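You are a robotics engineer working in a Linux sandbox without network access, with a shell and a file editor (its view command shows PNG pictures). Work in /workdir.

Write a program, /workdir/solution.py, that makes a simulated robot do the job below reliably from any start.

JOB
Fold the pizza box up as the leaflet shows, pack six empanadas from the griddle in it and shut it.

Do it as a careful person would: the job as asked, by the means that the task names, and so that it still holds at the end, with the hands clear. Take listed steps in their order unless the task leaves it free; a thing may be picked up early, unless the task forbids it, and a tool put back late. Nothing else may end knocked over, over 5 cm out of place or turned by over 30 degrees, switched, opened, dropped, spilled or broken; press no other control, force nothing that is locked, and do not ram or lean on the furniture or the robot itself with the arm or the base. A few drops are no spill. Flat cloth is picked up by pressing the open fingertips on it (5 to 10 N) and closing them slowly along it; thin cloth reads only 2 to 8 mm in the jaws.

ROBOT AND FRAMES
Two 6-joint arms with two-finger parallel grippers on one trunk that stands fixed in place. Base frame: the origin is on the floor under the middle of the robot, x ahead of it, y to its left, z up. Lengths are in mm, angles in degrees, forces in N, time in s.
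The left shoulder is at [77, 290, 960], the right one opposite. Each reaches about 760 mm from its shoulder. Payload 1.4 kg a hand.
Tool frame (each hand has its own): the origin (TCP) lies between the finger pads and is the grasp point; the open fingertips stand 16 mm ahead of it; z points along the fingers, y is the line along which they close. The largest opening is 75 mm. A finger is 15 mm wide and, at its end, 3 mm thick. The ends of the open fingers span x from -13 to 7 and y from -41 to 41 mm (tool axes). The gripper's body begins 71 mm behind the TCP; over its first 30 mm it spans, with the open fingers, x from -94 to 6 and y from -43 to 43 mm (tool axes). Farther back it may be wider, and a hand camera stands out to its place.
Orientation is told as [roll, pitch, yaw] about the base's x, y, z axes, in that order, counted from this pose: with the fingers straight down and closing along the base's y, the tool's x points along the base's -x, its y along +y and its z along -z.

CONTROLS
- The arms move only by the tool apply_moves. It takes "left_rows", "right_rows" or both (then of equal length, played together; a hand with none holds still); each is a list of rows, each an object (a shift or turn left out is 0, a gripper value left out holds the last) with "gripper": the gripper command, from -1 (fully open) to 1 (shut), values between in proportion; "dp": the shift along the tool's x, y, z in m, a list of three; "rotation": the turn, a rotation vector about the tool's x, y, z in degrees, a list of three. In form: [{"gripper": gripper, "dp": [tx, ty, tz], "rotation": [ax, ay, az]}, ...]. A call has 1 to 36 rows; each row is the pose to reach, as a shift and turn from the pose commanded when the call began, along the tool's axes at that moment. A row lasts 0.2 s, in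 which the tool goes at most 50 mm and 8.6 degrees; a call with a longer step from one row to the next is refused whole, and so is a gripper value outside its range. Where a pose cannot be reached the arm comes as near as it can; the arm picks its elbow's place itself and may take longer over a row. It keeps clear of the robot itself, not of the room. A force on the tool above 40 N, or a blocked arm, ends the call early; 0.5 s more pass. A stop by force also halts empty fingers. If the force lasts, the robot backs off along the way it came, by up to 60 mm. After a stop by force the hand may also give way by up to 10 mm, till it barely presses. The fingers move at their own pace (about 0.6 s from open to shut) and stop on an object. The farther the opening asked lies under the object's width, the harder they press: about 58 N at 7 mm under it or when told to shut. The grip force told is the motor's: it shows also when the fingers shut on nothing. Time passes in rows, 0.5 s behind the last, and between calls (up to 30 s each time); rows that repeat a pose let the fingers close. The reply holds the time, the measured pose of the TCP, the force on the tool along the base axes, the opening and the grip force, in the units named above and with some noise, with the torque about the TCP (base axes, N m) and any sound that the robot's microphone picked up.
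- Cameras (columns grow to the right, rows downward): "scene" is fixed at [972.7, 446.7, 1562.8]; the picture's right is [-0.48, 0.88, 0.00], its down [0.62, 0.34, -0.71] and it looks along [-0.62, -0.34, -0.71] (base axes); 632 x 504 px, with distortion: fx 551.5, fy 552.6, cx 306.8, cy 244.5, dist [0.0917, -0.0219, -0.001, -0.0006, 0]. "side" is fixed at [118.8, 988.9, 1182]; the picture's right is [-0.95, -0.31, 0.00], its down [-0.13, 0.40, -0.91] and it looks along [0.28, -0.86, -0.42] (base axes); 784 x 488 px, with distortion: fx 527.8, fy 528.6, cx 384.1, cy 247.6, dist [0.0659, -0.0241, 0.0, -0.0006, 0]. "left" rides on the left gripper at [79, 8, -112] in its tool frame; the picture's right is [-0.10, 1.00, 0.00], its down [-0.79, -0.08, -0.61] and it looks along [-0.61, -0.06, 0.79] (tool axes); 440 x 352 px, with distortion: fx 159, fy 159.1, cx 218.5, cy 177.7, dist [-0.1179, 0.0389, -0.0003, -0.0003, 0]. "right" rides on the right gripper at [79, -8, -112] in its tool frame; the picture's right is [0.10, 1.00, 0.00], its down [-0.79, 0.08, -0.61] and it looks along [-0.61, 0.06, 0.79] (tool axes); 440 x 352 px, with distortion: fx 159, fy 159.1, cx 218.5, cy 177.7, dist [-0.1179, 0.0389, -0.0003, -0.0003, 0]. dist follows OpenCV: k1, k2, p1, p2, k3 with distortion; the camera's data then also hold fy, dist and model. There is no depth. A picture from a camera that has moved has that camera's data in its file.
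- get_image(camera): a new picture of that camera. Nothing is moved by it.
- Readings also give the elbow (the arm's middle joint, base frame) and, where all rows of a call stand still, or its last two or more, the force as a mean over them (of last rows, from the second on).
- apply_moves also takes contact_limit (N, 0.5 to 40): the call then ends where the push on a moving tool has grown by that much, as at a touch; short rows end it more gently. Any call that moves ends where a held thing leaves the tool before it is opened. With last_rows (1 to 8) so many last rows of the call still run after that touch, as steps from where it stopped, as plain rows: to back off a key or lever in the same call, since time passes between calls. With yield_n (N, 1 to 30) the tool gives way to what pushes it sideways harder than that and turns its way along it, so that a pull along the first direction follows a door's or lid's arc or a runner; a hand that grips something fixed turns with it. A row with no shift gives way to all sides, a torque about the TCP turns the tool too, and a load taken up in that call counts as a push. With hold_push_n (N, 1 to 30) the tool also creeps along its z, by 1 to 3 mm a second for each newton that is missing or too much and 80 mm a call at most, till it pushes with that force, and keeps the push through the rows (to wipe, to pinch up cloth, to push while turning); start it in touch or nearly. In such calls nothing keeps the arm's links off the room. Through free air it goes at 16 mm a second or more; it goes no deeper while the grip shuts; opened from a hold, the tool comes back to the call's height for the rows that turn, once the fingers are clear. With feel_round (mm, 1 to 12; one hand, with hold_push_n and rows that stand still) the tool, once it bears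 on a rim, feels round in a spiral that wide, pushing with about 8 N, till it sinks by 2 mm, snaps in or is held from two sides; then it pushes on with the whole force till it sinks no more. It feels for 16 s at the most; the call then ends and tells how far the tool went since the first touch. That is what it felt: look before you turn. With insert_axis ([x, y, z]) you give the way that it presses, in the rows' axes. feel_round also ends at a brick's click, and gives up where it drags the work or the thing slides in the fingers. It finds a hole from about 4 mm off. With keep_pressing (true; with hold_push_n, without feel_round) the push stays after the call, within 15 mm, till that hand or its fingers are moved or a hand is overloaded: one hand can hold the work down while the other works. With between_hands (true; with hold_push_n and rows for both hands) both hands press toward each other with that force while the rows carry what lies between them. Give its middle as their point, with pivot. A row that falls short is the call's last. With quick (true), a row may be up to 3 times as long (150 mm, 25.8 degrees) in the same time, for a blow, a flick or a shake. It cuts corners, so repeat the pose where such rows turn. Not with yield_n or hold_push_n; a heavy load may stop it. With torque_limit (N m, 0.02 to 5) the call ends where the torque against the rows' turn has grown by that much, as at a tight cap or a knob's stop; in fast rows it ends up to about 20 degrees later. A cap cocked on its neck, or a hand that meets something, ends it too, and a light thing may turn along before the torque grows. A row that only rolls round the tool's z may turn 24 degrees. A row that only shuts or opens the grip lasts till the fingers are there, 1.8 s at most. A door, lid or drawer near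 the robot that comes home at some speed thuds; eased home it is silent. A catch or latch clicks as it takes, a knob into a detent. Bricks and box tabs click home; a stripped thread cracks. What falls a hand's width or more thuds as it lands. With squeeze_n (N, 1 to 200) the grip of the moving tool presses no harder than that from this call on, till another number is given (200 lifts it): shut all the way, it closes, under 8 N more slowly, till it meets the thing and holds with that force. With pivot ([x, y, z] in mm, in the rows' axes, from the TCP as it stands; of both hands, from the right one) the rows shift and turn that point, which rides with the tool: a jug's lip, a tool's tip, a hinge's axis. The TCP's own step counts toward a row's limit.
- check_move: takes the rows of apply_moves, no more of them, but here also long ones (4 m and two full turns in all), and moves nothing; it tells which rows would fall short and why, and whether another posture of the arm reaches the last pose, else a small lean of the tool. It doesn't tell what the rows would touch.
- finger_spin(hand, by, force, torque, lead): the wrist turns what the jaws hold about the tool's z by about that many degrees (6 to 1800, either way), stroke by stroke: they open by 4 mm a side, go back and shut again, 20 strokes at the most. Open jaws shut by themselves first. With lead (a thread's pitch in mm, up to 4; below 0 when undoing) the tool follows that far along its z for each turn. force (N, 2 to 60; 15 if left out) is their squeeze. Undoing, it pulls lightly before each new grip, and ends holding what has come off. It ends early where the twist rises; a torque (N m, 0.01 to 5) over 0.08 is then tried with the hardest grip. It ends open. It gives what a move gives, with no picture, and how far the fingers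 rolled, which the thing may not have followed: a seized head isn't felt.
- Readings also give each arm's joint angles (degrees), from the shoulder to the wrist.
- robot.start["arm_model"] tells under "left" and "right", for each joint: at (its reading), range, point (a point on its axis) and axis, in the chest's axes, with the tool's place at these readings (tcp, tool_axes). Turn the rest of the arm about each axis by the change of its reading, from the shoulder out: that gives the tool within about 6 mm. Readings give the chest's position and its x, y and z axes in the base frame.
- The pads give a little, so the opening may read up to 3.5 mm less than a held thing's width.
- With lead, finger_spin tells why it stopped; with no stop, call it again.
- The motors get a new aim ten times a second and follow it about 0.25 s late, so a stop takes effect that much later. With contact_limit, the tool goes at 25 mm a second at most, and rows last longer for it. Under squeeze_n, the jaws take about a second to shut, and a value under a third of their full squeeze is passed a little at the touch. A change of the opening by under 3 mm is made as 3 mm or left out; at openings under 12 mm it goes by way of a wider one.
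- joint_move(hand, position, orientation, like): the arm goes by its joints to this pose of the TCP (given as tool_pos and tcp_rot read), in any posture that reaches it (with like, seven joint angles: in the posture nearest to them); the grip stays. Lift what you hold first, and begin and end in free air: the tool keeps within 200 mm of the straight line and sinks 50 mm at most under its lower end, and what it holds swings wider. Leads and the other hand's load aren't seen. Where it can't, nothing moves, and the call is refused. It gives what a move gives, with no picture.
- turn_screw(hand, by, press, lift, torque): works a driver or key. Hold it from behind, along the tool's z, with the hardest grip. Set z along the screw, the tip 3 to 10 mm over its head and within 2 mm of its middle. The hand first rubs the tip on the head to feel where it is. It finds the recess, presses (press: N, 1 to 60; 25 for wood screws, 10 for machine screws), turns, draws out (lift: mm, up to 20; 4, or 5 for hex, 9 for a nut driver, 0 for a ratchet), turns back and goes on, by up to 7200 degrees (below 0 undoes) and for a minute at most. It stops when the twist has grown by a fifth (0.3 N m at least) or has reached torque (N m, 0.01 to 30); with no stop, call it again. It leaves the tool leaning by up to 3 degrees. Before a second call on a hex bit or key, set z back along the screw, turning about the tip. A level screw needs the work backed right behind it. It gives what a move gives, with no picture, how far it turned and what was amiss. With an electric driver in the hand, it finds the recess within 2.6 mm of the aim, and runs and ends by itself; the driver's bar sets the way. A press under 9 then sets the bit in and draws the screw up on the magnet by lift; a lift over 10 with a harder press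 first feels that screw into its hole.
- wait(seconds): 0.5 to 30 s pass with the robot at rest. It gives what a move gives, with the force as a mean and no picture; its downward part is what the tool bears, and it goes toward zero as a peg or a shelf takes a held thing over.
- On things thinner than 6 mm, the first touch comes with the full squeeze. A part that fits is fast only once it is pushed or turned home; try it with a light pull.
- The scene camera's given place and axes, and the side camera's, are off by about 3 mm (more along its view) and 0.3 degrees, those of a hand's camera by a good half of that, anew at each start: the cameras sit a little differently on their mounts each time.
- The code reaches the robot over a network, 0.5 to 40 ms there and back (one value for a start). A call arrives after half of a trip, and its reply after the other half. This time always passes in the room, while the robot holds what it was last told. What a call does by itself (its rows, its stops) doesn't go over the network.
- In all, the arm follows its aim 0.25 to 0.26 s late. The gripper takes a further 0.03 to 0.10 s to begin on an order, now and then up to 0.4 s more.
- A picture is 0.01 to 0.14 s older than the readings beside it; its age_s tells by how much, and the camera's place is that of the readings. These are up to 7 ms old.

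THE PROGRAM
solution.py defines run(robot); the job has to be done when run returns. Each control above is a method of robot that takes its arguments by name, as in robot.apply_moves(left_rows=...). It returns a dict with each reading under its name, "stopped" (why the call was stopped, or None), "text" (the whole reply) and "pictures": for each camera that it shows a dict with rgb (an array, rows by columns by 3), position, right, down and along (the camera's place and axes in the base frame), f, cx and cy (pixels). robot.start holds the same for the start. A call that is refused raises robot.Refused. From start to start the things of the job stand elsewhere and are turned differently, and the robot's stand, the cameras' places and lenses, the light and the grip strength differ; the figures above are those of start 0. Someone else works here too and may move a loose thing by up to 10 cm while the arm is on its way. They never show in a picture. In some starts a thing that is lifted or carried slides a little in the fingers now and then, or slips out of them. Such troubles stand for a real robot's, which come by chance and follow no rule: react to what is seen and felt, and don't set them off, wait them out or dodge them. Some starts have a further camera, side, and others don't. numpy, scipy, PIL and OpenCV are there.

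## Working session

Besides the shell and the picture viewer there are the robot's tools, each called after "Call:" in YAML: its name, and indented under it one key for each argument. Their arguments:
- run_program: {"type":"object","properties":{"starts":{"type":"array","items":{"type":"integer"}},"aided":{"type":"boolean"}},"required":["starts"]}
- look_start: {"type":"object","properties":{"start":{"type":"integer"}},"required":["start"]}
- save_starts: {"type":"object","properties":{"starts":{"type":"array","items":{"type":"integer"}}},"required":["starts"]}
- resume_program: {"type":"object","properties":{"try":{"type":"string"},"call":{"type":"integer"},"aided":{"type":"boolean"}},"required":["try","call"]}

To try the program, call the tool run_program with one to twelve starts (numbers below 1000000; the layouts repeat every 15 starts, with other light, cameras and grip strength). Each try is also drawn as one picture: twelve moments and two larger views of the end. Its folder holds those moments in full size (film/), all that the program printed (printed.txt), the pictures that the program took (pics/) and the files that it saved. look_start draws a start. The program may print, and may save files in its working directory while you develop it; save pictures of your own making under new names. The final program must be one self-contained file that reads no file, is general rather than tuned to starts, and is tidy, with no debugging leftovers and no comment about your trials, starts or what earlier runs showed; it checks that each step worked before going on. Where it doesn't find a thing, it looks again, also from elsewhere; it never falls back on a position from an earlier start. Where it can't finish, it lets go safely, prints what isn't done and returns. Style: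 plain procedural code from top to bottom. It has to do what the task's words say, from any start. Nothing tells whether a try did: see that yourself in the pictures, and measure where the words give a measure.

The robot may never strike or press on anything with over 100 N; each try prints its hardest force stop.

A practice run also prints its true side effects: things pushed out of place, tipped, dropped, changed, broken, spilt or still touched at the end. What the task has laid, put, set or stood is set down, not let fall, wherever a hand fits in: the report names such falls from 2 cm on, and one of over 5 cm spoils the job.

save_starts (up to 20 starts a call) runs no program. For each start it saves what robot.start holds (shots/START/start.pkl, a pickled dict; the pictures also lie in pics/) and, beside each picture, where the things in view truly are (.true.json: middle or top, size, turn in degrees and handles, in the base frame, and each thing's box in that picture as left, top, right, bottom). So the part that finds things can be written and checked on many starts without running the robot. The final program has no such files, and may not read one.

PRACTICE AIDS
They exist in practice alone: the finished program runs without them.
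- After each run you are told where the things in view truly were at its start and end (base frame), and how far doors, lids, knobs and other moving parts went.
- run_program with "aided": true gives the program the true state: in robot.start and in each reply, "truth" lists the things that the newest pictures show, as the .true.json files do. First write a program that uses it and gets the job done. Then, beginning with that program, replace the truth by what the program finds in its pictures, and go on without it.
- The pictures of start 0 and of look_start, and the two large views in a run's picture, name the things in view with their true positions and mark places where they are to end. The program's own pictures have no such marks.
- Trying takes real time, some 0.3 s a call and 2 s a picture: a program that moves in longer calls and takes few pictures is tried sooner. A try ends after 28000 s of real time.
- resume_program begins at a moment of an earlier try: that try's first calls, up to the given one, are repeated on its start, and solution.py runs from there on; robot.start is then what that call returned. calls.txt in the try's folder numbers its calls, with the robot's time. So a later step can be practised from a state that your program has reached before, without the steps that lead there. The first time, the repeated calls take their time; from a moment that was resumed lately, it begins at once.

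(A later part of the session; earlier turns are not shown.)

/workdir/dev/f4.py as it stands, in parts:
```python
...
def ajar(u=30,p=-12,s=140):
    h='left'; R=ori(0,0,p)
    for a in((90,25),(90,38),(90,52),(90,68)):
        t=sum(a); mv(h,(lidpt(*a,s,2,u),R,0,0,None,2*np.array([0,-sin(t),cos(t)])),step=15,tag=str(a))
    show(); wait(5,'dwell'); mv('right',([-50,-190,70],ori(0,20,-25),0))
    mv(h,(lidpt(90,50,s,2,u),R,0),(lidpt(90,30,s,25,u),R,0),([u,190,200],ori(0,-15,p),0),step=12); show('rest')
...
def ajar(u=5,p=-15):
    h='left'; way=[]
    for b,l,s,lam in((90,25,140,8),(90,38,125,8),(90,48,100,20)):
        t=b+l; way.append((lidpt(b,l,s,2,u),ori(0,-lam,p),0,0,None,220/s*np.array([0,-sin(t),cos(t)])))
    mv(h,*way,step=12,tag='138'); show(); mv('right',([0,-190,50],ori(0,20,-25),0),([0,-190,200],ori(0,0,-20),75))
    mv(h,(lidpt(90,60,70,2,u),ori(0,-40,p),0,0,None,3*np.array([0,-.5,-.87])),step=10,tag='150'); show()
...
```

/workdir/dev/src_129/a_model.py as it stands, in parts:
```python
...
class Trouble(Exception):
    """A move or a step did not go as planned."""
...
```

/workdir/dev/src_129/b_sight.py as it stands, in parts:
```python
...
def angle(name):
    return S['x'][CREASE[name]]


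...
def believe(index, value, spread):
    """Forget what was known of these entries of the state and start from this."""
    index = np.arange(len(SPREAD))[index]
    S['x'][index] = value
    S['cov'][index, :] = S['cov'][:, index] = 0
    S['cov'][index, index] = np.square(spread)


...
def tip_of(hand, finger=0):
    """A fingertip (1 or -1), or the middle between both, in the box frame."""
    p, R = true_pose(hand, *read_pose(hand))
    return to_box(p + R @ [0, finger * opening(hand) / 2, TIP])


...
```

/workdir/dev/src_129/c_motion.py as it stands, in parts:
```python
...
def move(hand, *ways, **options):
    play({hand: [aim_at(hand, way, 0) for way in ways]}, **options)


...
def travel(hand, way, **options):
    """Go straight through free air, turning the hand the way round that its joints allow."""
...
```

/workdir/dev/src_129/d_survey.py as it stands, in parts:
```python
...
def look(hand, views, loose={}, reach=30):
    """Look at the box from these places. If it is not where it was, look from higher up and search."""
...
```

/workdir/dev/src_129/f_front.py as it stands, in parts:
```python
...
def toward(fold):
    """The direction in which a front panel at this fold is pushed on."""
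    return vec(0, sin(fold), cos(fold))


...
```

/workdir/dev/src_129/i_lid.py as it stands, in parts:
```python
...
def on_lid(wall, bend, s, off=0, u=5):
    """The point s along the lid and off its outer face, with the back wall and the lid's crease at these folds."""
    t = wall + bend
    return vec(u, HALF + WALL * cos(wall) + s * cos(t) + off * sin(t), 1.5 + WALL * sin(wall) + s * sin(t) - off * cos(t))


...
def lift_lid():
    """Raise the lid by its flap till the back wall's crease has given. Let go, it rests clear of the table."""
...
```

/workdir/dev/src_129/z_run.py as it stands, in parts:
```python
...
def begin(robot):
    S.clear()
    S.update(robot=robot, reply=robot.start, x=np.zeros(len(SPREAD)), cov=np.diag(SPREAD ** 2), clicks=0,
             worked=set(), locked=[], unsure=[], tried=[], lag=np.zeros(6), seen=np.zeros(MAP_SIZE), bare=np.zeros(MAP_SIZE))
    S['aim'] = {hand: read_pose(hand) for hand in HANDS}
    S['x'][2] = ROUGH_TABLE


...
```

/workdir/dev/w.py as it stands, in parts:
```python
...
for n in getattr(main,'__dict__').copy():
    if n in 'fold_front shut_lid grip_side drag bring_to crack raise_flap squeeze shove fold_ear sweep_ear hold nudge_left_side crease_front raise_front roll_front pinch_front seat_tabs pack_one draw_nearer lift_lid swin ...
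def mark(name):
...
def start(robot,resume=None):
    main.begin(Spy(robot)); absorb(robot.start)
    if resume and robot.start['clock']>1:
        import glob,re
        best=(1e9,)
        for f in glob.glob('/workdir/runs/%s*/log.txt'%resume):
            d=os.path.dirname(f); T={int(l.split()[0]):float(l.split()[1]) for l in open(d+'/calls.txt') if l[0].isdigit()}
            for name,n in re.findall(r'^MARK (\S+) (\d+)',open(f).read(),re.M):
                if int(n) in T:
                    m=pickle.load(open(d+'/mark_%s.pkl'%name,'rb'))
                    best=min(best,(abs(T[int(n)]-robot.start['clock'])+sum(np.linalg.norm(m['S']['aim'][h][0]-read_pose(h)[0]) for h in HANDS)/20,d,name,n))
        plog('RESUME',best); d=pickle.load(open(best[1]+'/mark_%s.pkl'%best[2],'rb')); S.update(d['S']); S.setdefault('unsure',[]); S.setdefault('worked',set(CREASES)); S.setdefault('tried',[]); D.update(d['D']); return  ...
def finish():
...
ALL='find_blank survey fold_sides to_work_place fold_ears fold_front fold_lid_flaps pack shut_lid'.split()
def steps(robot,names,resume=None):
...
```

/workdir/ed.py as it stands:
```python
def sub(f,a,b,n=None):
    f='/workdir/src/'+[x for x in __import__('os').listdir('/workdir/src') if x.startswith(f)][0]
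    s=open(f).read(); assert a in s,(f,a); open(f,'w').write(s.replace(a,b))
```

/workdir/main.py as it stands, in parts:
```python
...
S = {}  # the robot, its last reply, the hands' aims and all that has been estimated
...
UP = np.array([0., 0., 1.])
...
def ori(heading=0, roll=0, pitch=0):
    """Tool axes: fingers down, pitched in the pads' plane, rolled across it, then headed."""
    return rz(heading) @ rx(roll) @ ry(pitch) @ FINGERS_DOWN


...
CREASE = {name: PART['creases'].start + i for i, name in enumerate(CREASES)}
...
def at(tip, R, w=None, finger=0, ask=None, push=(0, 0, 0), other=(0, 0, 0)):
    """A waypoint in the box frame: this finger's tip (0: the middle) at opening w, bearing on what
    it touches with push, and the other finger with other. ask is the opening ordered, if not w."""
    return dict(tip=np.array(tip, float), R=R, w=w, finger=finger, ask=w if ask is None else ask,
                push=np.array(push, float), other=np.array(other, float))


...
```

```bash
cd /workdir && ./lg 129_start4 "does not stay shut" "XXXX" 170 | sed 's/fold_flap_in:1738//; s/w75\/[0-9]//' | head -75
```

```text
!! shut_lid the lid does not stay shut
== back_off 
== shut_lid 
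>> look t1335/1683 box 385,60,6 err [-2.  2. -0.] RBE 95(89) WT 87(90) BW 92(50) LID 57(49) LW 100(90) LF 55(68) 
739 stop_front:1672 r[-1,-106,27] F[3,2,-1] w0/42 
== swing_lid 
741 swing_lid:1714 l[21,333,41] F[-1,-5,0] w0/43 
742 swing_lid:1715 l[5,42,182] F[11,-10,6] w0/42 LID=58
743 swing_lid:1717 l[10,59,128] F[-2,-7,-11] w0/42 box=(391,48,741,5,0) BW=66 FW=90 RBE=97 RW=88
744 swing_lid:1718 r[-1,-222,132][-1,-152,158] F[2,-2,4]  box=(390,21,741,4,0) BW=67 LBE=98 RBE=98 LW=89
745 swing_lid:1719 l[12,37,104] F[1,-2,-8] w0/42 box=(392,8,741,4,0) FW=89 LBE=100 RBE=99
>> look t1367/1736 box 391,9,4 err [-1.  1. -0.] LBE 90(100) RBE 96(99) WT 86(90) BW 93(68) LID 65(57) LW 100(89) RW 91(88) LF 81(68) 
== tuck 
755 tuck:1747 r[-3,-111,121][-2,-36,119] F[-5,-4,-3]  BW=64 IW=90 RBE=97 LID=60 LF=110
756 tuck:1749 l[1,104,42] F[5,-6,-2] w0/42 box=(394,-22,741,0,0) BW=57 RBE=96 LID=48
757  r[-4,-98,95][-5,-25,111] F[0,-3,0]  
758  r[0,-81,90][-1,-8,105] F[2,3,0]  
759  r[-1,-75,83][-1,-2,98] F[0,1,-2]  
760  r[1,-80,70][1,-7,87] F[-2,-1,-2]  
761  r[0,-84,61][0,-11,77] F[-2,-3,-2]  
762  r[1,-101,58][2,-27,66] F[6,5,0]  
763 tuck:1753 r[-7,-132,58][-6,-57,59] F[1,-1,1]  box=(394,-23,741,0,0) BW=56
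764 tuck:1754 r[-22,-160,41][-22,-85,36] F[0,0,-2]  BW=57
765 tuck:1755 
766 tuck:1758 l[0,179,145] F[-3,2,2] w0/42 LF=70
767 tuck:1760 r[-24,-163,132][-24,-88,132] F[-1,1,2]  BW=51
769 shut_lid:1792 
!! shut_lid the lid does not stay shut
== back_off 
== shut_lid 
>> look t1441/1818 box 392,-21,-0 err [-2.  2. -0.] WT 86(90) BW 93(51) LID 65(48) LW 100(89) RW 91(88) LF 81(70) 
793 stop_front:1672 r[-1,-105,27] F[3,1,-2] w0/39 
== swing_lid 
795 swing_lid:1714 l[20,332,41] F[2,0,0] w0/43 
796 swing_lid:1715 l[7,40,183] F[6,-7,4] w0/42 LID=58
797 swing_lid:1717 l[13,58,130] F[-5,-5,-11] w0/42 box=(396,-32,741,-1,0) BW=67 FW=90 RW=87 LID=59 LW=88
798 swing_lid:1718 r[-3,-222,133][-3,-152,159] F[7,-3,5]  box=(392,-57,741,-2,0) LBE=101 RBE=102 LID=58
799 swing_lid:1719 l[8,39,100] F[1,-2,-6] w0/42 box=(388,-75,741,-4,0) RW=86 LW=87
>> look t1474/1873 box 387,-74,-4 err [-1.  1.  0.] RBE 97(101) WT 86(90) LF 74(70) 
== tuck 
809 tuck:1747 r[-2,-113,121][-2,-38,119] F[0,0,-1]  BW=56 LID=65 LF=103
810 tuck:1749 l[2,102,43] F[0,-2,-1] w0/42 box=(386,-109,741,-9,0) BW=54 FW=89 LID=49
811  r[-4,-101,95][-4,-28,112] F[-3,-1,0]  
812  r[-1,-80,91][-2,-6,106] F[3,2,0]  
813  r[2,-76,83][0,-3,98] F[-1,1,-2]  box=(386,-110,741,-9,0)
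814  r[-1,-80,70][-1,-7,86] F[0,-2,-2]  
815  r[1,-86,60][1,-13,76] F[-2,-2,-2]  
816  r[0,-97,57][1,-22,65] F[0,-1,0]  
817 tuck:1753 r[-8,-132,58][-7,-57,59] F[-2,-3,1]  
818 tuck:1754 r[-21,-158,43][-22,-83,38] F[-1,-2,-1]  
819 tuck:1755 
820 tuck:1758 l[-2,179,146] F[2,1,3] w0/42 box=(296,-213,36,-20,20) heard: thud
821 tuck:1760 r[-22,-160,136][-22,-85,136] F[-2,-1,1]  box=(290,-219,1,-19,0) heard: thud, thud
823 shut_lid:1792 
!! shut_lid the lid does not stay shut
== back_off 
== shut_lid 
!! look the box was lost from sight
!! shut_lid the box was lost from sight
!!!! the box was lost from sight
>> END t1550/1961 box 387,-74,-4 err [ 97. 145.  15.] LBE 102(94) WT 86(90) BW 70(54) LID 55(49) LF 74(103) 
```

```bash
cd /workdir && cat > /tmp/t.py <<'E'
import glob,re
for f in sorted(glob.glob('runs/1[0-2]*/log.txt')):
    L=open(f).read().split('\n'); st={}; out=[]; last=None
    for l in L:
        for k,v in re.findall(r' (BW|LID|LF)=(-?\d+)',l): st[k]=int(v)
        if 'fold_flap_in:' in l:
            m=re.search(r'r\[(.*?)\]\[(.*?)\]',l)
            if m: last='%s/%s %d+%d,%d'%(m[1].split(',',1)[1],m[2].split(',')[2],st.get('BW',0),st.get('LID',0),st.get('LF',0))
        elif last and 'tuck:' in l: out.append(last); last=None
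    if out: print(f[5:-8],' | '.join(out[:5]),'=> %d+%d,%d'%(st['BW'],st['LID'],st['LF']))
E
python3 /tmp/t.py | cut -c1-170
```

```text
105_start8 -89,59/70 87+87,90 => 88+94,85
106_start13 -85,61/73 87+86,106 => 88+94,86
106_start9 -88,61/72 87+86,98 => 90+92,88
111_start0 -88,59/70 87+87,96 => 88+94,86
111_start1 -88,59/69 87+87,101 => 88+94,85
111_start10 -89,59/70 87+87,98 => 89+93,87
111_start11 -89,57/68 87+88,92 => 88+94,86
111_start14 -86,60/72 87+86,102 => 89+93,87
111_start3 -100,57/65 77+23,114 => 58+23,64
111_start7 -85,63/75 87+85,105 => 90+92,88
112_start12 -89,58/69 87+87,93 => 88+94,86
112_start15 -89,59/70 87+86,99 => 88+94,86
112_start16 -89,59/70 87+87,93 => 89+93,87
112_start2 -88,59/70 87+86,100 => 90+92,88
112_start22 -90,58/69 87+87,95 => 88+94,86
112_start24 -85,64/76 87+84,109 => 90+92,88
112_start28 -87,60/71 87+86,101 => 90+92,88
112_start3 -89,59/70 87+86,95 => 89+93,87
112_start5 -89,57/68 87+88,93 => 88+94,86
112_start6 -88,59/70 87+88,97 => 89+93,88
112_start8 -87,60/71 87+86,98 => 90+92,88
119_start60 -83,68/81 86+82,112 | -83,67/80 86+82,112 | -80,70/83 86+80,117 | -87,61/72 87+86,105 => 90+92,88
119_start61 -89,58/68 87+88,94 => 88+94,86
119_start62 -89,59/70 87+87,93 => 88+94,86
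119_start63 -88,58/69 87+86,101 => 88+94,86
119_start66 -89,59/70 87+88,92 => 88+94,86
119_start67 -89,58/69 87+87,99 => 88+94,86
119_start68 -84,63/76 87+84,109 => 90+92,88
119_start69 -84,66/78 87+83,110 | -85,63/75 87+85,106 => 90+92,88
119_start70 -89,58/68 87+87,90 => 88+94,86
119_start72 -89,59/70 87+86,93 => 88+94,86
119_start73 -84,63/76 87+84,109 => 90+92,88
119_start74 -89,57/68 87+88,98 => 88+94,86
124_start0 -90,57/67 87+88,90 => 88+94,86
124_start11 -86,63/74 87+85,104 => 90+92,88
124_start19 -89,59/69 87+87,94 => 88+94,86
124_start34 -99,58/66 -1+1,58 | -100,60/68 -1+1,58 | -100,60/68 -1+1,58 | -100,59/67 -1+1,58 => -1+1,58
124_start4 -81,75/88 31+127,106 | -88,76/85 34+127,107 | -73,70/84 34+126,65 | -84,74/86 28+126,109 | -92,55/64 7+126,118 => 14+77,75
124_start49 -86,62/73 87+85,104 => 90+92,88
124_start5 -88,58/69 87+87,97 => 88+94,86
124_start8 -88,57/69 87+87,97 => 88+94,86
129_start11 -89,58/69 87+88,92 => 88+94,86
129_start4 -83,65/78 87+83,112 | -84,66/78 87+83,110 | -79,68/82 86+80,117 | -101,58/66 57+48,110 | -97,57/65 54+49,103 => 54+49,103
129_start64 -85,61/74 87+85,107 => 88+94,86
129_start75 -87,60/71 87+87,102 => 89+93,87
129_start77 -89,58/68 87+88,94 => 88+94,86
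129_start8 -86,60/72 87+86,104 => 90+92,88
129_start80 -86,60/72 87+86,104 => 90+92,88
129_start84 -82,63/77 87+83,110 => 88+94,86
```

```bash
cd /workdir && cat > /tmp/t.py <<'E'
import glob,re
for f in sorted(glob.glob('runs/1[12]*/log.txt')):
    L=open(f).read().split('\n'); st={}; out=[]
    for l in L:
        for k,v in re.findall(r' (BW|LID|LF)=(-?\d+)',l): st[k]=int(v)
        if 'swing_lid:' in l and l[0]!='.':
            m=re.search(r' l\[(.*?)\]',l)
            if m: out.append('%s(%d+%d)'%(m[1].split(',',1)[1],st.get('BW',0),st.get('LID',0)))
    if out: print(f[5:-8],' '.join(out[:8]))
E
python3 /tmp/t.py | cut -c1-150 | tail -36; grep -n "def back_off" -A32 main.py
```

```text
112_start2 333,40(0+-1) 45,181(0+23) 23,125(0+48) 37,94(90+59)
112_start22 333,41(0+2) 45,183(0+23) 22,125(0+49) 38,97(90+57)
112_start24 335,40(0+-1) 46,181(0+23) 22,123(0+50) 38,95(90+58)
112_start28 334,39(0+3) 46,182(0+22) 22,126(0+48) 37,96(91+58)
112_start3 333,40(0+-1) 44,182(0+22) 21,125(0+48) 37,96(90+56)
112_start5 335,38(0+-1) 45,182(0+23) 23,125(0+49) 38,94(91+59)
112_start6 334,38(0+-1) 44,182(0+23) 22,125(0+49) 36,96(90+58)
112_start8 335,40(0+-1) 45,182(0+22) 21,127(0+48) 36,97(91+57)
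119_start60 332,41(0+-1) 45,181(0+24) 21,126(0+49) 37,96(90+59) 334,39(50+48) 40,182(50+58) 55,132(50+58) 26,118(80+59)
119_start61 335,41(0+-1) 45,184(0+21) 23,126(0+47) 36,96(90+56)
119_start62 332,42(0+-1) 45,182(0+23) 23,125(0+48) 38,96(91+57)
119_start63 332,39(0+-1) 45,182(0+23) 22,125(0+49) 37,94(91+58)
119_start66 334,39(0+-1) 46,182(0+23) 21,125(0+49) 37,95(90+58)
119_start67 333,39(0+-1) 46,182(0+23) 22,125(0+49) 38,96(91+59)
119_start68 336,40(0+-1) 46,182(0+23) 21,125(0+49) 38,95(90+59)
119_start69 332,39(0+-1) 46,182(0+22) 22,126(0+48) 36,96(90+58)
119_start70 336,40(0+-1) 46,181(0+23) 22,125(0+49) 37,95(91+58)
119_start72 334,41(0+-1) 45,183(0+22) 23,125(0+48) 37,96(90+58)
119_start73 334,40(0+-1) 45,181(0+23) 23,123(0+49) 37,94(90+59)
119_start74 334,39(0+-1) 45,182(0+24) 22,125(0+49) 37,96(90+58)
124_start0 334,40(0+-1) 44,181(0+23) 22,125(0+49) 36,96(90+58)
124_start11 334,40(0+2) 46,182(0+22) 22,126(0+48) 37,96(90+58)
124_start19 333,40(-1+-1) 46,182(-1+23) 21,126(-1+49) 35,97(90+58)
124_start34 334,40(-1+1) 39,183(-1+1) 25,123(-1+1) 41,87(-1+1) 332,40(-1+1) 39,183(-1+1) 26,121(-1+1) 42,85(-1+1)
124_start4 334,39(-1+29) 48,183(-1+85) 23,122(-1+114) 40,91(23+125) 331,38(15+78) 42,183(15+98) 24,123(15+120) 38,94(23+126)
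124_start49 335,40(-1+-1) 45,182(-1+23) 24,126(-1+48) 38,95(90+58)
124_start5 334,40(0+-1) 46,182(0+23) 22,126(0+49) 38,94(91+59)
124_start8 333,40(0+0) 40,181(0+0) 24,117(0+0) 42,84(0+0) 335,39(0+-1) 45,183(0+22) 21,124(0+49) 36,97(91+56)
129_start11 334,41(0+-1) 46,182(0+22) 21,126(0+48) 36,95(91+58)
129_start4 333,40(-2+-1) 47,182(-2+24) 23,123(-2+50) 38,96(91+58) 333,41(50+49) 42,182(50+58) 59,128(66+58) 37,104(67+58)
129_start64 333,39(0+-1) 47,181(0+23) 24,125(0+49) 37,97(91+58)
129_start75 333,40(0+-1) 47,182(0+22) 22,125(0+49) 38,96(91+58)
129_start77 333,39(0+-1) 46,182(0+23) 21,125(0+50) 37,96(91+58)
129_start8 334,40(0+-1) 46,182(0+22) 21,126(0+48) 35,96(91+57)
129_start80 334,39(0+10) 41,183(0+25) 20,125(0+50) 36,95(91+59)
129_start84 334,40(0+-1) 46,182(0+22) 21,127(0+47) 36,97(91+56)
856:def back_off():
857-    """After a stop: let go with both hands, rise and keep away from the trunk."""
858-    for hand in HANDS:
859-        for _ in range(3):
860-            take_aim(hand, *read_pose(hand))
861-            p, R = S['aim'][hand]
862-            ask = min(75, opening(hand) + 25) if opening(hand) > 1 else None
863-            risen = np.maximum(p, (-np.inf, -np.inf, S['x'][2] + 110))
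864-            try:
865-                play({hand: [(p, R, ask)] * 3 + [(risen, R, ask), (np.maximum(risen, (260, -np.inf, 0)), R, ask)]}, step=15)
866-                break
867-            except Trouble:
868-                continue
869-
870-
871-NEAREST_WORK = 215  # nearer than this the hand meets the trunk
872-
873-
874-def best_place(ideal, spread, zone):
875-    """The pose nearest the ideal at which the box, and the hands' zone beside it, are clear of other things."""
876-    points = np.vstack([to_box(outline_on_table())[:, :2], zone])
877-    poses = ideal + np.stack(np.meshgrid(np.arange(-70, 41, 3), np.arange(-160, 65, 8), np.arange(-8, 49, 2)), -1).reshape(-1, 3)
878-    c, s = cos(poses[:, 2:]), sin(poses[:, 2:])
879-    spots = np.stack([poses[:, :1] + c * points[:, 0] - s * points[:, 1],
880-                      poses[:, 1:2] + s * points[:, 0] + c * points[:, 1]], -1)
881-    space = np.minimum(on_map(S['space'], spots).min(1), spots[:, -len(zone):, 0].min(1) - NEAREST_WORK)
882-    crowded = (np.maximum(0, 10 - space) / 2) ** 2 + (5 * np.maximum(0, 4 - space)) ** 2
883-    return poses[((((poses - ideal) / spread) ** 2).sum(1) + crowded).argmin()]
884-
885-
886-OVER_TRAY = [at((0, 60, 110), ori(-90), 40), at((0, 150, 115), ori(-90), 40)]
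887-
888-
```

```bash
cd /workdir && cat > /tmp/e.py <<'E'
from ed import sub
sub('i_','''def swing_lid():
    """Get under the lid's edge with the shut left hand, swing it over and hold it ajar."""
    def leaned(lean):
        return ori(0, -lean, -12 - .4 * lean)

    def under_edge(wall, bend, lean, depth, force=0):
        R = leaned(lean)
        return at(on_lid(wall, bend, 193, 2) + depth * R[:, 2] + 4 * R[:, 1], R, 0, push=force * toward(-wall - bend))

    def on_face(wall, bend, s, R, force):
        return at(on_lid(wall, bend, s, 3), R, 0, push=force * toward(-wall - bend))

    start = under_edge(14, 0, 55, 30)
    travel('left', dict(start, tip=start['tip'] + (0, 75, 160)), squeeze_n=200)
    move('left', dict(start, tip=start['tip'] + (0, 60, 0)), dict(start, tip=start['tip'] + (0, 10, 0)))
    move('left', under_edge(25, 5, 55, 35, 1.5), under_edge(45, 10, 48, 45, 1.5), on_face(65, 14, 140, leaned(35), 1.5),
         on_face(82, 18, 140, leaned(20), 1.5), on_face(90, 25, 140, leaned(8), 1.5), step=12)
    move('left', on_face(90, 38, 125, ori(0, -8, -15), 1.8), on_face(90, 48, 100, ori(0, -20, -15), 2.2), step=10)
    move('right', at((0, -150, 45), ori(0, 25, -25), 0), at((0, -190, 150), ori(0, 20, -25), 75))
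    move('left', on_face(90, 60, 70, ori(0, -40, -15), 3), step=10)
    believe([CREASE['back wall'], CREASE['lid']], (90, 59), (2, 4))
''','''def on_face(wall, bend, s, R, force):
    return at(on_lid(wall, bend, s, 3), R, 0, push=force * toward(-wall - bend))


def swing_lid():
    """Get under the lid's edge with the shut left hand and swing it over. Returns the last waypoint."""
    def leaned(lean):
        return ori(0, -lean, -12 - .4 * lean)

    def under_edge(wall, bend, lean, depth, force=0):
        R = leaned(lean)
        return at(on_lid(wall, bend, 193, 2) + depth * R[:, 2] + 4 * R[:, 1], R, 0, push=force * toward(-wall - bend))

    start, end = under_edge(14, 0, 55, 30), on_face(90, 48, 100, ori(0, -20, -15), 2.2)
    travel('left', dict(start, tip=start['tip'] + (0, 75, 160)), squeeze_n=200)
    move('left', dict(start, tip=start['tip'] + (0, 60, 0)), dict(start, tip=start['tip'] + (0, 10, 0)))
    move('left', under_edge(25, 5, 55, 35, 1.5), under_edge(45, 10, 48, 45, 1.5), on_face(65, 14, 140, leaned(35), 1.5),
         on_face(82, 18, 140, leaned(20), 1.5), on_face(90, 25, 140, leaned(8), 1.5), step=12)
    S['lid creased'] = True
    move('left', on_face(90, 38, 125, ori(0, -8, -15), 1.8), end, step=10)
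    return end


BEHIND_LID = ori(0, -40, -15)


def push_lid_up():
    """A creased lid is pushed just above its crease, or its wings would catch on the ears. Returns the last waypoint."""
    start, end = at((5, 200, 55), BEHIND_LID, 0), on_face(90, 50, 70, BEHIND_LID, 3)
    travel('left', dict(start, tip=start['tip'] + (0, 60, 170)), squeeze_n=200)
    move('left', start)
    move('left', *[on_face(wall, 45, 12, BEHIND_LID, wall / 20) for wall in (45, 60, 75, 90, 90, 90)], end, step=8)
    return end


def hold_lid_ajar(way):
    """Make sure that the back wall has come up, then clear the right hand away and lower the lid farther."""
    if tip_of('left')[1] > way['tip'][1] + 14:
        move('left', dict(way, tip=way['tip'] + (0, 150, 40), push=0 * UP), step=15)
        raise Trouble('the back wall is jammed')
    move('right', at((0, -150, 45), ori(0, 25, -25), 0), at((0, -190, 150), ori(0, 20, -25), 75))
    move('left', on_face(90, 60, 70, BEHIND_LID, 3), step=10)
    believe([CREASE['back wall'], CREASE['lid']], (90, 59), (2, 4))
    look('right', FRONT_VIEWS, {'lid': (30, 80), 'lid flap': (30, 110)}, 14)
    if angle('lid') < 48:
        raise Trouble('the lid is caught on a side wall')
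''')
sub('i_',"at(on_lid(90, 60, 70, 20), ori(0, -40, -15), 0)","at(on_lid(90, 60, 70, 20), BEHIND_LID, 0)")
sub('i_',"[2] < 77","[2] < 85")
sub('i_','''            lift_lid()
        swing_lid()
        look('right', FRONT_VIEWS, {'lid': (30, 80), 'lid flap': (30, 110)}, 14)
        if angle('lid') < 48:
            raise Trouble('the lid is caught on a side wall')
''','''            lift_lid()
        hold_lid_ajar(push_lid_up() if S['lid creased'] and not lies_open else swing_lid())
''')
sub('i_','''FRONT_VIEWS = [at((20, -190, 150), ori(0, 25, -20), 75), at((0, -210, 170), ori(70, 0, -25), 75)]


''','')
sub('i_','''# ---------------------------------------------------------------- shutting the lid

''','''# ---------------------------------------------------------------- shutting the lid

FRONT_VIEWS = [at((20, -190, 150), ori(0, 25, -20), 75), at((0, -210, 170), ori(70, 0, -25), 75)]
BEHIND_LID = ori(0, -40, -15)


''')
sub('i_','''    return end


BEHIND_LID = ori(0, -40, -15)
''','''    return end
''')
E
PYTHONPATH=/workdir python3 /tmp/e.py && sed -i "s/S\['lid creased'\]/S['swung']/g" src/i_lid.py && sed -i "s/cov=np.diag(SPREAD \*\* 2), clicks=0,/cov=np.diag(SPREAD ** 2), clicks=0, swung=False,/" src/z_run.py && sed -i "s/S.setdefault('tried',\[\])/S.setdefault('tried',[]); S.setdefault('swung',False)/" dev/w.py dry && sed -i "s/swing_lid tuck/swing_lid push_lid_up tuck/" dev/w.py && ./build && cat dev/dry_more.py; ./dry 129_start4 pack "lid_lies_open=lambda:True" "lid_is_shut=lambda:True" shut_lid "lid_lies_open=lambda:False" "S['x'][[CREASE['back wall'],CREASE['lid']]]=51,49" shut_lid 2>&1 | cut -c1-200
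```

```text
EM=[vec(.7,x,y,5) for x in(242,345,447) for y in(-224,-301)]; INB=[]
def fake_e(views,least=0):
    views=list(views)
    for v,c,r in views: travel('right',v)
    if len(views)==1 and views[0][2]<50: return [vec(.7,*views[0][1],5)]
    return list(INB) if len(views)==1 else list(EM)
main.empanadas_from=fake_e
def done(e,slot,w):
    EM[:]=[x for x in EM if x is not e]; INB.append(vec(.7,*(S['x'][:3]+box_frame()[1]@vec(*slot,0))[:2],S['x'][3])); print(e,slot,w,grip_for(e)[1:])
after('pack_one',done)
main.snap=lambda n: None
def flat():
    travel('left', at((20, 300, 250), ori(0, 0, -5), 75)); return True
main.lid_lies_flat=flat
after('tuck',lambda: seta('lid',92))
def shut():
    for v in main.FRONT_VIEWS: travel('right',v)
    return True
main.lid_is_shut=shut

def lc(e,view):
    travel('right',view); return e
main.look_closely=lc
after('swing_lid',lambda: seta('lid',58))

if sys.argv[1].startswith('121'):
    import places; places.remap(sys.argv[1])
lid_lies_open=lambda:True calls 0, 0 s, pictures 0 box [385.  61.   5.]
lid_is_shut=lambda:True calls 0, 0 s, pictures 0 box [385.  61.   5.]
shut_lid calls 34, 113 s, pictures 4 box [385.  61.   5.]
lid_lies_open=lambda:False calls 34, 113 s, pictures 4 box [385.  61.   5.]
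S['x'][[CREASE['back wall'],CREASE['lid']]]=51,49 calls 34, 113 s, pictures 4 box [385.  61.   5.]
shut_lid calls 58, 183 s, pictures 6 box [385.  61.   5.]
shut_lid:1809/swing_lid:1719 leaflet left 9 [395. 572. 820.]
```

```bash
cd /workdir && sed -i 's/main.lid_lies_flat=flat/main.lid_lies_open=flat/' dev/dry_more.py && cat > solution.py <<'E'
import sys; sys.path.insert(0,'/workdir/dev')
from w import *
_f=main.fold_flap_in; N=[0]
def ff(farther):
    N[0]+=1; r=_f(farther) if N[0] not in (2,3) else False
    return r and N[0]>3
main.fold_flap_in=ff
def run(robot): steps(robot,ALL,resume="129")
E
grep "MARK pack" runs/129*/log.txt
```

```text
runs/129_start11/log.txt:MARK pack 583
runs/129_start4/log.txt:MARK pack 652
runs/129_start64/log.txt:MARK pack 660
runs/129_start75/log.txt:MARK pack 636
runs/129_start77/log.txt:MARK pack 565
runs/129_start8/log.txt:MARK pack 583
runs/129_start80/log.txt:MARK pack 571
runs/129_start84/log.txt:MARK pack 570
```

Call:
resume_program:
  try: "129_start4"
  call: 652
  aided: true

```text
start 4: the program ran to its end; ended at 1404 s after 103 calls; force stops 0; side effects: none; picture: runs/130_start4/film.png
truly, at the start (base frame, mm): pizza box middle [331.0, 161.0, 741.0], turned 59.0 degrees; empanada middle [583.0, -19.0, 757.0], turned 69.0 degrees; pizza box inside top [330.0, 162.0, 743.0], turned 59.0 degrees; empanada middle [551.0, -117.0, 757.0], turned 76.0 degrees; empanada middle [625.0, -141.0, 757.0], turned 67.0 degrees; empanada middle [657.0, -44.0, 757.0], turned 78.0 degrees; empanada middle [689.0, 54.0, 757.0], turned 70.0 degrees; empanada middle [615.0, 78.0, 757.0], turned 77.0 degrees; pizza box left side middle [265.0, 52.0, 741.0], turned to 0.0 degrees (shut 90.0, open 0.0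); pizza box back wall middle [223.0, 227.0, 741.0], turned to -0.0 degrees (shut 90.0, open 0.0); pizza box front wall middle [440.0, 95.0, 741.0], turned to -0.0 degrees (shut 90.0, open 0.0); pizza box left back ear middle [157.0, 119.0, 741.0], turned to 0.0 degrees (shut 90.0, open 0.0); pizza box right side middle [398.0, 269.0, 741.0], turned to 0.0 degrees (shut 90.0, open 0.0); pizza box left front ear middle [374.0, -14.0, 741.0], turned to -0.0 degrees (shut 90.0, open 0.0); pizza box wall top middle [465.0, 79.0, 741.0], turned to -0.0 degrees (shut 90.0, open 0.0); pizza box inner wall middle [489.0, 65.0, 741.0], turned to -0.0 degrees (shut 90.0, open 0.0)
truly, at the end (base frame, mm): kitchen scale tare button middle [515.0, -565.0, 839.0], slid to -0.0 (shut 0.0, open 2.0); pizza box leaflet middle [573.0, 489.0, 873.0], turned -45.0 degrees; pizza box back wall middle [376.0, 158.0, 767.0], turned to 88.9 degrees (shut 90.0, open 0.0); kitchen scale middle [615.0, -587.0, 829.0], turned -135.0 degrees; pizza box lid middle [386.0, 62.0, 789.0], turned to 93.0 degrees (shut 90.0, open 0.0)
truly, parts that move: pizza box left side turns from 90 (shut) to 0 (open) degrees: 0 at the start, 0 to 135.8 on the way, 89.5 at the end; pizza box back wall turns from 90 (shut) to 0 (open) degrees: -0 at the start, -29.6 to 90.6 on the way, 88.9 at the end; pizza box front wall turns from 90 (shut) to 0 (open) degrees: -0 at the start, -0 to 90.6 on the way, 89.4 at the end; pizza box left back ear turns from 90 (shut) to 0 (open) degrees: 0 at the start, -2.6 to 163.7 on the way, 90 at the end; pizza box right side turns from 90 (shut) to 0 (open) degrees: 0 at the start, 0 to 136.4 on the way, 89.5 at the end; pizza box left front ear turns from 90 (shut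) to 0 (open) degrees: -0 at the start, -2.6 to 154.6 on the way, 89.6 at the end; pizza box wall top turns from 90 (shut) to 0 (open) degrees: -0 at the start, -0 to 90 on the way, 89.8 at the end; pizza box inner wall turns from 90 (shut) to 0 (open) degrees: -0 at the start, -0 to 116 on the way, 89.3 at the end
```

```bash
cd /workdir && ./lg 130_start4 "does not stay shut" "XXXX" 170 | sed 's/fold_flap_in:17..//; s/w75\/[0-9]//' | head -45
```

```text
!! shut_lid the lid does not stay shut
== back_off 
== shut_lid 
>> look t1317/1407 box 382,61,5 err [-4.  3.  0.] RBE 94(89) WT 87(90) BW 92(50) LID 57(47) LF 58(63) 
719 stop_front:1676 r[-2,-107,25] F[3,2,0] w0/42 box=(386,59,741,5,0)
== push_lid_up 
721 push_lid_up:1731 l[7,203,58] F[-2,-4,-3] w0/42 
722 push_lid_up:1732 l[-2,51,94] F[-3,0,1] w0/42 box=(385,58,741,5,0) BW=86 LBE=90 RBE=90 LID=59
723 hold_lid_ajar:1741 r[0,-223,135][0,-153,161] F[-5,-1,0]  LID=60
724 hold_lid_ajar:1742 l[-1,44,88] F[1,-2,-3] w0/42 LID=66
>> look t1343/1454 box 383,60,5 err [-2.  2.  0.] RBE 95(90) WT 87(90) LW 103(91) 
== tuck 
734 tuck:1770 r[-2,-109,119][-1,-34,117] F[-5,-5,-2]  LID=70
735 tuck:1772 l[-1,104,41] F[5,-4,-2] w0/42 box=(386,55,741,5,0) BW=88 LID=68
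736  r[-4,-105,94][-4,-32,109] F[-1,0,0]  LID=72 LF=71
737  r[-4,-88,90][-4,-15,102] F[4,6,0]  BW=85 LID=74 LF=95
738  r[-3,-83,83][-4,-9,96] F[3,4,-3]  BW=86 LID=76 LF=104
739  r[-3,-83,70][-3,-10,86] F[0,3,-3]  box=(386,56,741,5,0) LID=80 LW=90 LF=108
740  r[-2,-85,61][-2,-12,78] F[3,4,-3]  box=(386,56,741,6,0) BW=87 LID=83 LF=107
741  r[-1,-87,62][-1,-13,74] F[6,7,-4]  LID=85
742 tuck:1776 r[-5,-132,59][-5,-57,60] F[0,-1,0]  BW=89 LID=90 LF=89
743 tuck:1777 r[-7,-148,52][-7,-73,51] F[-1,-2,-7]  LS=90 LID=93 LF=88
744 tuck:1778 
745 tuck:1781 l[-1,179,146] F[1,0,3] w0/42 LF=87
746 tuck:1783 r[-9,-148,148][-9,-73,148] F[3,2,2]  
748 shut_lid:1812 
MARK shut_lid 755
>> END t1404/1544 box 383,58,5 err [-3.  2. -1.] RBE 96(90) WT 87(90) LW 103(90) RW 93(89) 
```

```bash
cd /workdir && sed -n 120,290p src/f_front.py
```

```text
    R = rolled(f, 0)
    travel('left', at(spot(f, 30, 90), R, 0))
    move('left', at(spot(f, 30, 35), R, 0), at(on_flap(f, 102, 36) + 3 * f['out'], R, 0, push=-2 * f['out']),
         at(spot(f, 30, 35), R, 0), at(spot(f, 30, 100), R, 0), step=10)


SIDE_GRIP, ACROSS_SIDE = vec(HALF, 72, 20), ry(-1) @ ori(-90)


def grip_side():
    travel('left', at((0, 90, 125), ori(-30), 30))
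    travel('left', at(SIDE_GRIP + 75 * UP, ACROSS_SIDE, 50), squeeze_n=25)
    move('left', at(SIDE_GRIP, ACROSS_SIDE, 50), *[at(SIDE_GRIP, ACROSS_SIDE, 3, ask=0)] * 5)
    if not in_jaws('left'):
        raise Trouble('the side wall is not in the jaws')


def crease_front():
    """The right hand holds the front wall down while the left tips the box up by its right side."""
    release = hold('right', -10, -127, 36, 50, 16)
    nudge_left_side()
    grip_side()
    hinge = vec(0, -HALF, 1.5)
    ways = [at(hinge + rx(t) @ (SIDE_GRIP - hinge), ry(-t / 6) @ rx(.8 * t) @ ACROSS_SIDE, 3, ask=0, push=min(3, t / 4) * UP)
            for t in np.linspace(0, 30, 9)]
    move('left', *ways, carry_on=lambda: in_jaws('left'))
    dwell(4)
    ways = [dict(way, push=0 * UP) for way in ways]
    move('left', *ways[:2:-1], carry_on=lambda: in_jaws('left'))
    move('right', *release, step=20)
    move('left', *ways[2::-1], carry_on=lambda: in_jaws('left'))


def pin_box():
    """Press the gripped side down, so that the box stays put. Returns the way that lets go again."""
    P, R = SIDE_GRIP, ACROSS_SIDE
    move('left', at(P, R, 3, ask=0, push=10 * DOWN), at(P, ry(-3) @ R, 3, ask=0, push=20 * DOWN), squeeze_n=200)
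    if not in_jaws('left'):
        raise Trouble('the side wall slipped from the jaws')
    return [at(P, R, 3, ask=0), *[at(P, R, 40)] * 3, at(P + 90 * UP, R, 40)]


def raise_front():
    """Get a finger under the front and stand it up."""
    fold, R, low = np.clip(angle('front wall'), 8, 20), facing(45), 6
    believe(CREASE['front wall'], 50, 10)

    def under(t):
        return front(-108 * cos(t) + 7.7, max(low, 108 * sin(t) - 12.7))

    travel('right', at(front(-128, 70), R, 0), squeeze_n=60)
    move('right', at(front(-128, low + 2), R, 0), at(under(fold), R, 0), step=12)
    move('right', *[at(under(t), R, 0, push=toward(t) * min(3, (t - fold) / 4)) for t in np.linspace(fold, 45, 6)], step=8)
    S['lag'] = np.zeros(6)
    for wall, w in ((58, 0), (72, 0), (88, 15)):
        press_on('right', at(on_inner_wall(wall, 10, 35), R, w, 1, push=3 * toward(wall + 10)), step=8)


def astride(w, z, roll, down, inward=5):
    """The inner fingertip at height z, the other finger against the outside of the front wall."""
    return at(front(w * cos(roll) - 2.5, z), facing(roll), w, 1, push=down * DOWN, other=(0, inward, 0))


def pinch_front():
    """Take the level inner wall down and against the front wall. False if it catches on the way."""
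    move('right', astride(50, 49, 15, 7, 2), astride(46, 43, 0, 8, 4), step=6, turn=4)
    if tip_of('right', 1)[2] > 48:
        return False
    for w, z, down in ((39, 36, 8), (33, 30, 9), (29, 24, 10)):
        move('right', astride(w, z, -3, down), step=6)
    for down in (13, 17, 21, 24):
        move('right', astride(29, 6, -3, down), step=6)
        if tip_of('right', 1)[2] < 10:
            break
    move('right', astride(29, 6, -3, 3), *[dict(astride(10, 6, 0, 0, 3), ask=0)] * 6, squeeze_n=200, step=8)
    return opening('right') < 12


def roll_front():
    """Bend the upper part of the front over the ears and down inside. The right hand keeps it pinched."""
    for over, r, roll, w in ((20, 35, 45, 25), (32, 37, 45, 35), (42, 38, 44, 44), (52, 39, 42, 53), (70, 41, 36, 60), (90, 41, 30, 60)):
        way = at(on_inner_wall(90, over, r), facing(roll), w, 1, push=5 * toward(90 + over))
        if abs(press_on('right', way, .4, step=8)[2]) > 15:
            raise Trouble('the finger is not on the inner wall')
    if not pinch_front():
        raise Trouble('the inner wall did not go down')
    p, R = read_pose('right')
    take_aim('right', p + 3 * DOWN, R)
    believe([CREASE[name] for name in FRONT], (90, 65, 115, 90, 90, 89, 89), (1, 7, 7, 1, 1, 1, 1))


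def bear_down(P, R, forces):
    """Press the left fingertips down ever harder, as far as the arm's own limit lets them."""
    grip = S['aim']['right']
    try:
        move('left', *[at(P, R, 0, push=force * DOWN) for force in forces], carry_on=lambda: False)
    except Trouble:
        take_aim('right', *grip)
        take_aim('left', *aim_at('left', at(tip_of('left'), R, 0, push=3 * DOWN), 0)[:2])


def seat_tabs():
    """The right hand's jaws guide the inner wall, by one gap after another, while the left presses on its top."""
    A = rx(-8) @ ry(5) @ ori(70)
    travel('left', at((70, 0, 130), A, 0), squeeze_n=200)
    for inward in (7, 10, 4, 7):
        look('left', [at(front(inward, 100, 84), A, 0)], reach=14)
        move('left', *landing(at(front(inward, 57, 84), A, 0, push=3 * DOWN)))
        P = vec(*tip_of('left')[:2], 55)
        for gap in (10.3, 9.5, 11.1, 8.8, 12, 20):
            set_jaws('right', 20)
            set_jaws('right', gap)
            bear_down(P, A, (6, 10, 14, 18, 22, 24, 24, 24))
            sunk = vec(*P[:2], max(47, tip_of('left')[2]))
            move('left', at(P, A, 0, push=DOWN))
            if S['clicks'] >= 2:
                set_jaws('right', 26)
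                bear_down(sunk, A, np.r_[6, 12, 18, np.linspace(24, 33, 10), [33] * 12])
                move('left', at(P, A, 0), at(P + 30 * UP, A, 0), at((70, 20, 130), A, 0), step=25)
                move('right', at(tip_of('right') + 90 * UP, facing(0), 30), step=15)
                return
        set_jaws('right', 0)
        move('left', at(P + 40 * UP, A, 0), step=15)
    raise Trouble('the tabs did not click home')


def fold_front():
    """Crease the front wall, stand it up, roll its upper part over the ears and press the tabs home."""
    bent = angle('front wall') > 30
    S['clicks'] *= bent
    S['unsure'] = carried_by('front wall') if bent else []
    travel('right', at((-20, -200, 110 + 30 * bent), ori(30, 0, -20), 0))
    travel('left', at((0, 100, 120), ori(-45), 0))
    look('left', [at((0, 150, 115), ori(-90), 0)], reach=14)
    bring_to(work_place(-1), (20, 25, 7))
    if angle('front wall') < 6:
        crease_front()
    else:
        grip_side()
    release = pin_box()
    if not bent:
        look('right', [at(front(-70, 105), facing(20), 0)], {'front wall': (0, 25)}, 10)
        if angle('front wall') < 6:
            raise Trouble('the front wall lies flat')
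    raise_front()
    roll_front()
    S['unsure'] = []
    move('left', *release)
    seat_tabs()
    S['locked'] = FRONT
    believe([CREASE[name] for name in FRONT], 90, 1)
    park('right')
```

```bash
cd /workdir && for s in 75 11 84; do echo "## $s"; ./lg 129_start$s "== pinch_front" "MARK fold_front" 170 ; done; cat > /tmp/t.py <<'E'
import glob,re
for f in sorted(glob.glob('runs/1[12][2479]*/log.txt')):
    st={}; c=0
    for l in open(f):
        if l.startswith('>>'): l=re.sub(r'\S+ -?\d+\(-?\d+\)','',l)
        for k,v in re.findall(r' (WT|IW|FW)=(-?\d+)',l): st[k]=int(v)
        if 'heard' in l: c+=l.count('click')
    if st: print(f[9:-8][5:],st.get('WT'),st.get('IW'),c,end=' | ')
E
python3 /tmp/t.py
```

```text
## 75
== pinch_front 
273 pinch_front:1304 r[-34,-100,31][-34,-56,32] F[0,6,-4] w44/3 box=(379,212,741,4,0) FW=89 WT=33 IW=95 LS=84 LFE=91
274 pinch_front:1308 r[-32,-101,32][-32,-61,31] F[2,9,-6] w39/3 box=(379,213,742,4,0) FW=90 WT=31 IW=106 LS=85 LFE=92 row2 LEFT
277 pinch_front:1308 r[-34,-99,31][-34,-60,30] F[0,6,-6] w39/2 
278 pinch_front:1308 r[-35,-99,29][-35,-65,28] F[1,5,-9] w34/3 WT=33 IW=110 RFE=91 LFE=91
279 pinch_front:1308 r[-32,-101,30][-32,-73,29] F[-2,-1,-12] w27/6 box=(379,213,742,5,0) WT=35 IW=116 LS=86 row2 LEFT
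282 pinch_front:1308 r[-34,-99,25][-34,-70,24] F[1,6,-10] w28/4 
283 pinch_front:1310 r[-38,-99,8][-38,-71,7] F[1,5,-14] w28/3 IW=122 LS=87 LFE=90
284 pinch_front:1313 r[-34,-98,10][-34,-89,10] F[2,1,-1] w8/53 box=(378,214,741,4,0) FW=91 WT=56 IW=123 LS=88
286 fold_front:1386 l[80,73,106][120,73,106] F[1,-1,2] w40/0 box=(379,215,742,5,0) FW=90 WT=58 IW=122
== seat_tabs 
>> look t526/727 box 377,212,5 err [-1. -3. -0.] WT 65(58) IW 115(122) 
290 seat_tabs:1346 l[86,-93,59] F[-3,0,-4] w0/43 IW=121
291 set_jaws:652 r[-28,-108,11][-28,-86,11] F[0,0,-1] w21/2 box=(377,212,742,5,0) WT=51 RS=87 IW=114 LS=87
292 set_jaws:652 r[-28,-104,11][-28,-93,11] F[0,1,-1] w11/5 box=(379,214,742,4,0) WT=56 RS=88 IW=121 LS=88 row1 LEFT
296 set_jaws:652 r[-28,-104,11][-28,-94,11] F[-1,-2,-2] w10/4 
297 bear_down:1334 l[85,-94,59] F[1,0,-25] w0/43 WT=59 IW=119 row5 LEFT
300 seat_tabs:1353 l[86,-93,58] F[2,-1,-2] w0/44 
301 set_jaws:652 r[-27,-105,11][-28,-87,12] F[1,2,-1] w19/3 box=(381,213,742,4,0) WT=52 RS=87 IW=116 LS=87
302 set_jaws:652 r[-28,-104,11][-28,-94,11] F[1,0,-2] w10/6 box=(382,214,742,3,0) WT=57 RS=88 IW=121 LS=88 row1 LEFT
305 set_jaws:652 r[-27,-104,11][-27,-94,11] F[0,-1,-1] w10/6 WT=59 row1 LEFT
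308 set_jaws:652 r[-27,-104,11][-27,-95,11] F[1,3,-1] w10/5 
309 bear_down:1334 l[85,-90,52] F[4,-1,-23] w0/43 WT=65 IW=115
310 seat_tabs:1353 l[86,-92,57] F[4,-2,-1] w0/43 WT=66 IW=114
311 set_jaws:652 r[-28,-104,12][-28,-85,12] F[1,2,-1] w19/3 box=(381,213,742,4,0) WT=56 IW=112
312 set_jaws:652 r[-27,-103,12][-27,-91,12] F[1,2,-1] w12/2 box=(382,214,742,3,0) WT=58 IW=119 row1 LEFT
315 set_jaws:652 r[-26,-104,11][-26,-92,11] F[1,3,-1] w12/3 
316 bear_down:1334 l[86,-93,59] F[2,-1,-25] w0/43  row2 LEFT
319 seat_tabs:1353 l[85,-93,58] F[2,-1,-2] w0/43 
320 set_jaws:652 r[-26,-104,11][-26,-84,11] F[1,2,-1] w20/1 FW=89 WT=56 IW=111
321 set_jaws:652 r[-27,-103,10][-27,-93,10] F[0,0,-1] w9/11 box=(383,214,742,2,0) FW=90 WT=59 IW=120
322 bear_down:1334 l[84,-91,52] F[2,0,-23] w0/43 box=(382,214,742,3,0) WT=61 IW=119
323 seat_tabs:1353 l[85,-93,58] F[2,-1,-2] w0/43 IW=118
324 set_jaws:652 r[-26,-103,11][-26,-83,11] F[1,1,0] w20/2 FW=89 WT=56 IW=110
325 set_jaws:652 r[-25,-103,11][-25,-90,11] F[1,3,-1] w13/2 box=(383,215,742,2,0) FW=90 WT=59 IW=117
326 bear_down:1334 l[84,-90,51] F[3,-1,-23] w0/44 WT=80 RS=89 IW=99 LS=89 heard: click, click
327 seat_tabs:1353 l[84,-92,57] F[3,-1,-1] w0/44 
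328 set_jaws:652 r[-28,-109,10][-28,-83,10] F[1,1,-1] w26/0 
329 bear_down:1334 l[84,-88,48] F[-3,0,-25] w0/43 WT=81 IW=98
330 seat_tabs:1357 l[71,18,130] F[-9,1,-2] w0/44 
331 seat_tabs:1358 r[-28,-113,95][-28,-83,95] F[2,4,2] w30/0 
## 11
== pinch_front 
248 pinch_front:1304 r[-35,-100,31][-36,-55,32] F[-1,3,-4] w45/2 LS=87 LFE=93 IW=61
249 pinch_front:1308 r[-35,-99,31][-36,-62,29] F[0,6,-6] w37/3 box=(391,203,741,4,0) IW=70 WT=68
250 pinch_front:1308 r[-34,-102,30][-34,-70,28] F[-5,-5,-10] w32/3 box=(391,203,742,4,0) LFE=92 IW=79 WT=67 row2 LEFT
253 pinch_front:1308 r[-36,-99,27][-36,-68,26] F[-2,1,-8] w32/3 
254 pinch_front:1308 r[-34,-101,25][-34,-73,24] F[-2,0,-11] w28/3 box=(391,203,742,4,0) LS=88 IW=87 row2 LEFT
257 pinch_front:1308 r[-36,-99,22][-36,-71,21] F[2,6,-9] w28/3 
258 pinch_front:1310 r[-39,-100,7][-40,-71,6] F[0,3,-14] w28/2 IW=93 WT=66
259 pinch_front:1313 r[-36,-98,10][-36,-90,10] F[2,2,-2] w8/50 box=(391,205,741,4,0) LFE=90 IW=114
261 fold_front:1386 l[79,73,106][119,73,106] F[4,-1,2] w40/0 box=(391,205,742,4,0) RS=91
== seat_tabs 
>> look t489/677 box 389,206,4 err [-1.  1.  0.]  
265 seat_tabs:1346 l[84,-94,56] F[-1,1,-3] w0/40 
266 set_jaws:652 r[-30,-107,11][-30,-87,11] F[0,0,-1] w20/1 box=(390,203,742,5,0) FW=89 IW=106 WT=61 RS=88
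267 set_jaws:652 r[-30,-105,10][-30,-94,10] F[0,1,-2] w10/3 box=(391,205,742,4,0) FW=90 IW=115 WT=64 row1 LEFT
270 set_jaws:652 r[-30,-104,10][-30,-94,10] F[0,0,-2] w10/2 
271 bear_down:1334 l[84,-90,51] F[-1,1,-23] w0/40 LS=89 IW=99 WT=80 RS=89 heard: click, click
272 seat_tabs:1353 l[85,-93,56] F[-4,1,-2] w0/40 
273 set_jaws:652 r[-30,-111,10][-30,-85,10] F[1,1,-1] w26/0 
274 bear_down:1334 l[84,-91,50] F[3,-1,-25] w0/40 IW=96 WT=83
275 seat_tabs:1357 l[71,17,128] F[-3,1,0] w0/40 
276 seat_tabs:1358 r[-31,-115,95][-31,-85,94] F[1,3,2] w30/0 
## 84
== pinch_front 
242 pinch_front:1304 r[-33,-100,34][-33,-53,35] F[4,11,-4] w46/0 LFE=92 LS=87 FW=89 WT=74 IW=48
243 pinch_front:1308 r[-33,-100,34][-33,-62,33] F[3,10,-7] w38/4 LS=88 IW=59
244 pinch_front:1308 r[-32,-102,34][-32,-69,32] F[-5,-5,-11] w32/4 box=(390,203,742,5,0) WT=76 IW=66 row2 LEFT
247 pinch_front:1308 r[-34,-99,29][-34,-67,27] F[0,3,-8] w32/2 FW=90 IW=69
248 pinch_front:1308 r[-34,-99,21][-35,-72,20] F[1,6,-9] w28/3 LFE=91 WT=78 IW=78
249 pinch_front:1310 r[-39,-99,5][-39,-71,4] F[2,8,-14] w27/2 IW=81
250 pinch_front:1313 r[-35,-97,9][-35,-89,9] F[-1,-2,-2] w8/58 box=(390,205,741,5,0) LFE=90 WT=68 IW=112
252 fold_front:1386 l[80,72,106][120,72,106] F[2,0,2] w40/0 box=(390,205,742,5,0)
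== seat_tabs 
>> look t468/648 box 386,205,5 err [-4. -0. -0.]  
256 seat_tabs:1346 l[84,-92,55] F[2,-1,-2] w0/44 box=(389,205,742,5,0)
257 set_jaws:652 r[-28,-105,10][-28,-87,10] F[-1,-3,-1] w18/1 box=(390,203,742,5,0) FW=89 WT=67 IW=102 RS=88
258 set_jaws:652 r[-28,-103,10][-28,-93,10] F[-1,-2,-1] w10/5 box=(392,205,742,4,0) FW=90 WT=70 IW=110
259 bear_down:1334 l[83,-87,47] F[3,-1,-22] w0/44 LS=89 WT=80 IW=100 RS=89 heard: click, click
260 seat_tabs:1353 l[84,-91,53] F[7,-2,0] w0/44 
261 set_jaws:652 r[-28,-110,8][-28,-85,9] F[0,1,-1] w25/0 IW=99
262 bear_down:1334 l[82,-87,44] F[7,-3,-25] w0/44 WT=91 IW=89
263 seat_tabs:1357 l[71,18,128] F[-1,1,1] w0/44 IW=88
264 seat_tabs:1358 r[-28,-115,93][-28,-85,93] F[1,3,2] w29/0 
12 82 97 2 | 15 81 98 2 | 16 80 99 2 | 2 80 100 2 | 22 90 89 2 | 24 87 92 2 | 28 83 96 2 | 3 84 95 2 | 5 82 97 2 | 6 85 94 2 | 8 91 88 2 | 60 82 97 2 | 61 86 93 2 | 62 86 93 2 | 63 90 89 2 | 66 90 89 2 | 67 86 93 2 | 68 91 88 2 | 69 87 92 2 | 70 82 97 2 | 72 87 92 2 | 73 86 93 2 | 74 85 94 2 | 0 82 98 2 | 11 87 92 2 | 19 90 89 2 | 34 90 89 2 | 4 87 92 2 | 49 90 89 2 | 5 86 93 2 | 8 93 86 2 | 11 83 96 2 | 4 90 90 2 | 64 90 89 2 | 75 80 99 2 | 77 83 96 2 | 8 91 88 2 | 80 85 95 2 | 84 91 88 2 | 
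```

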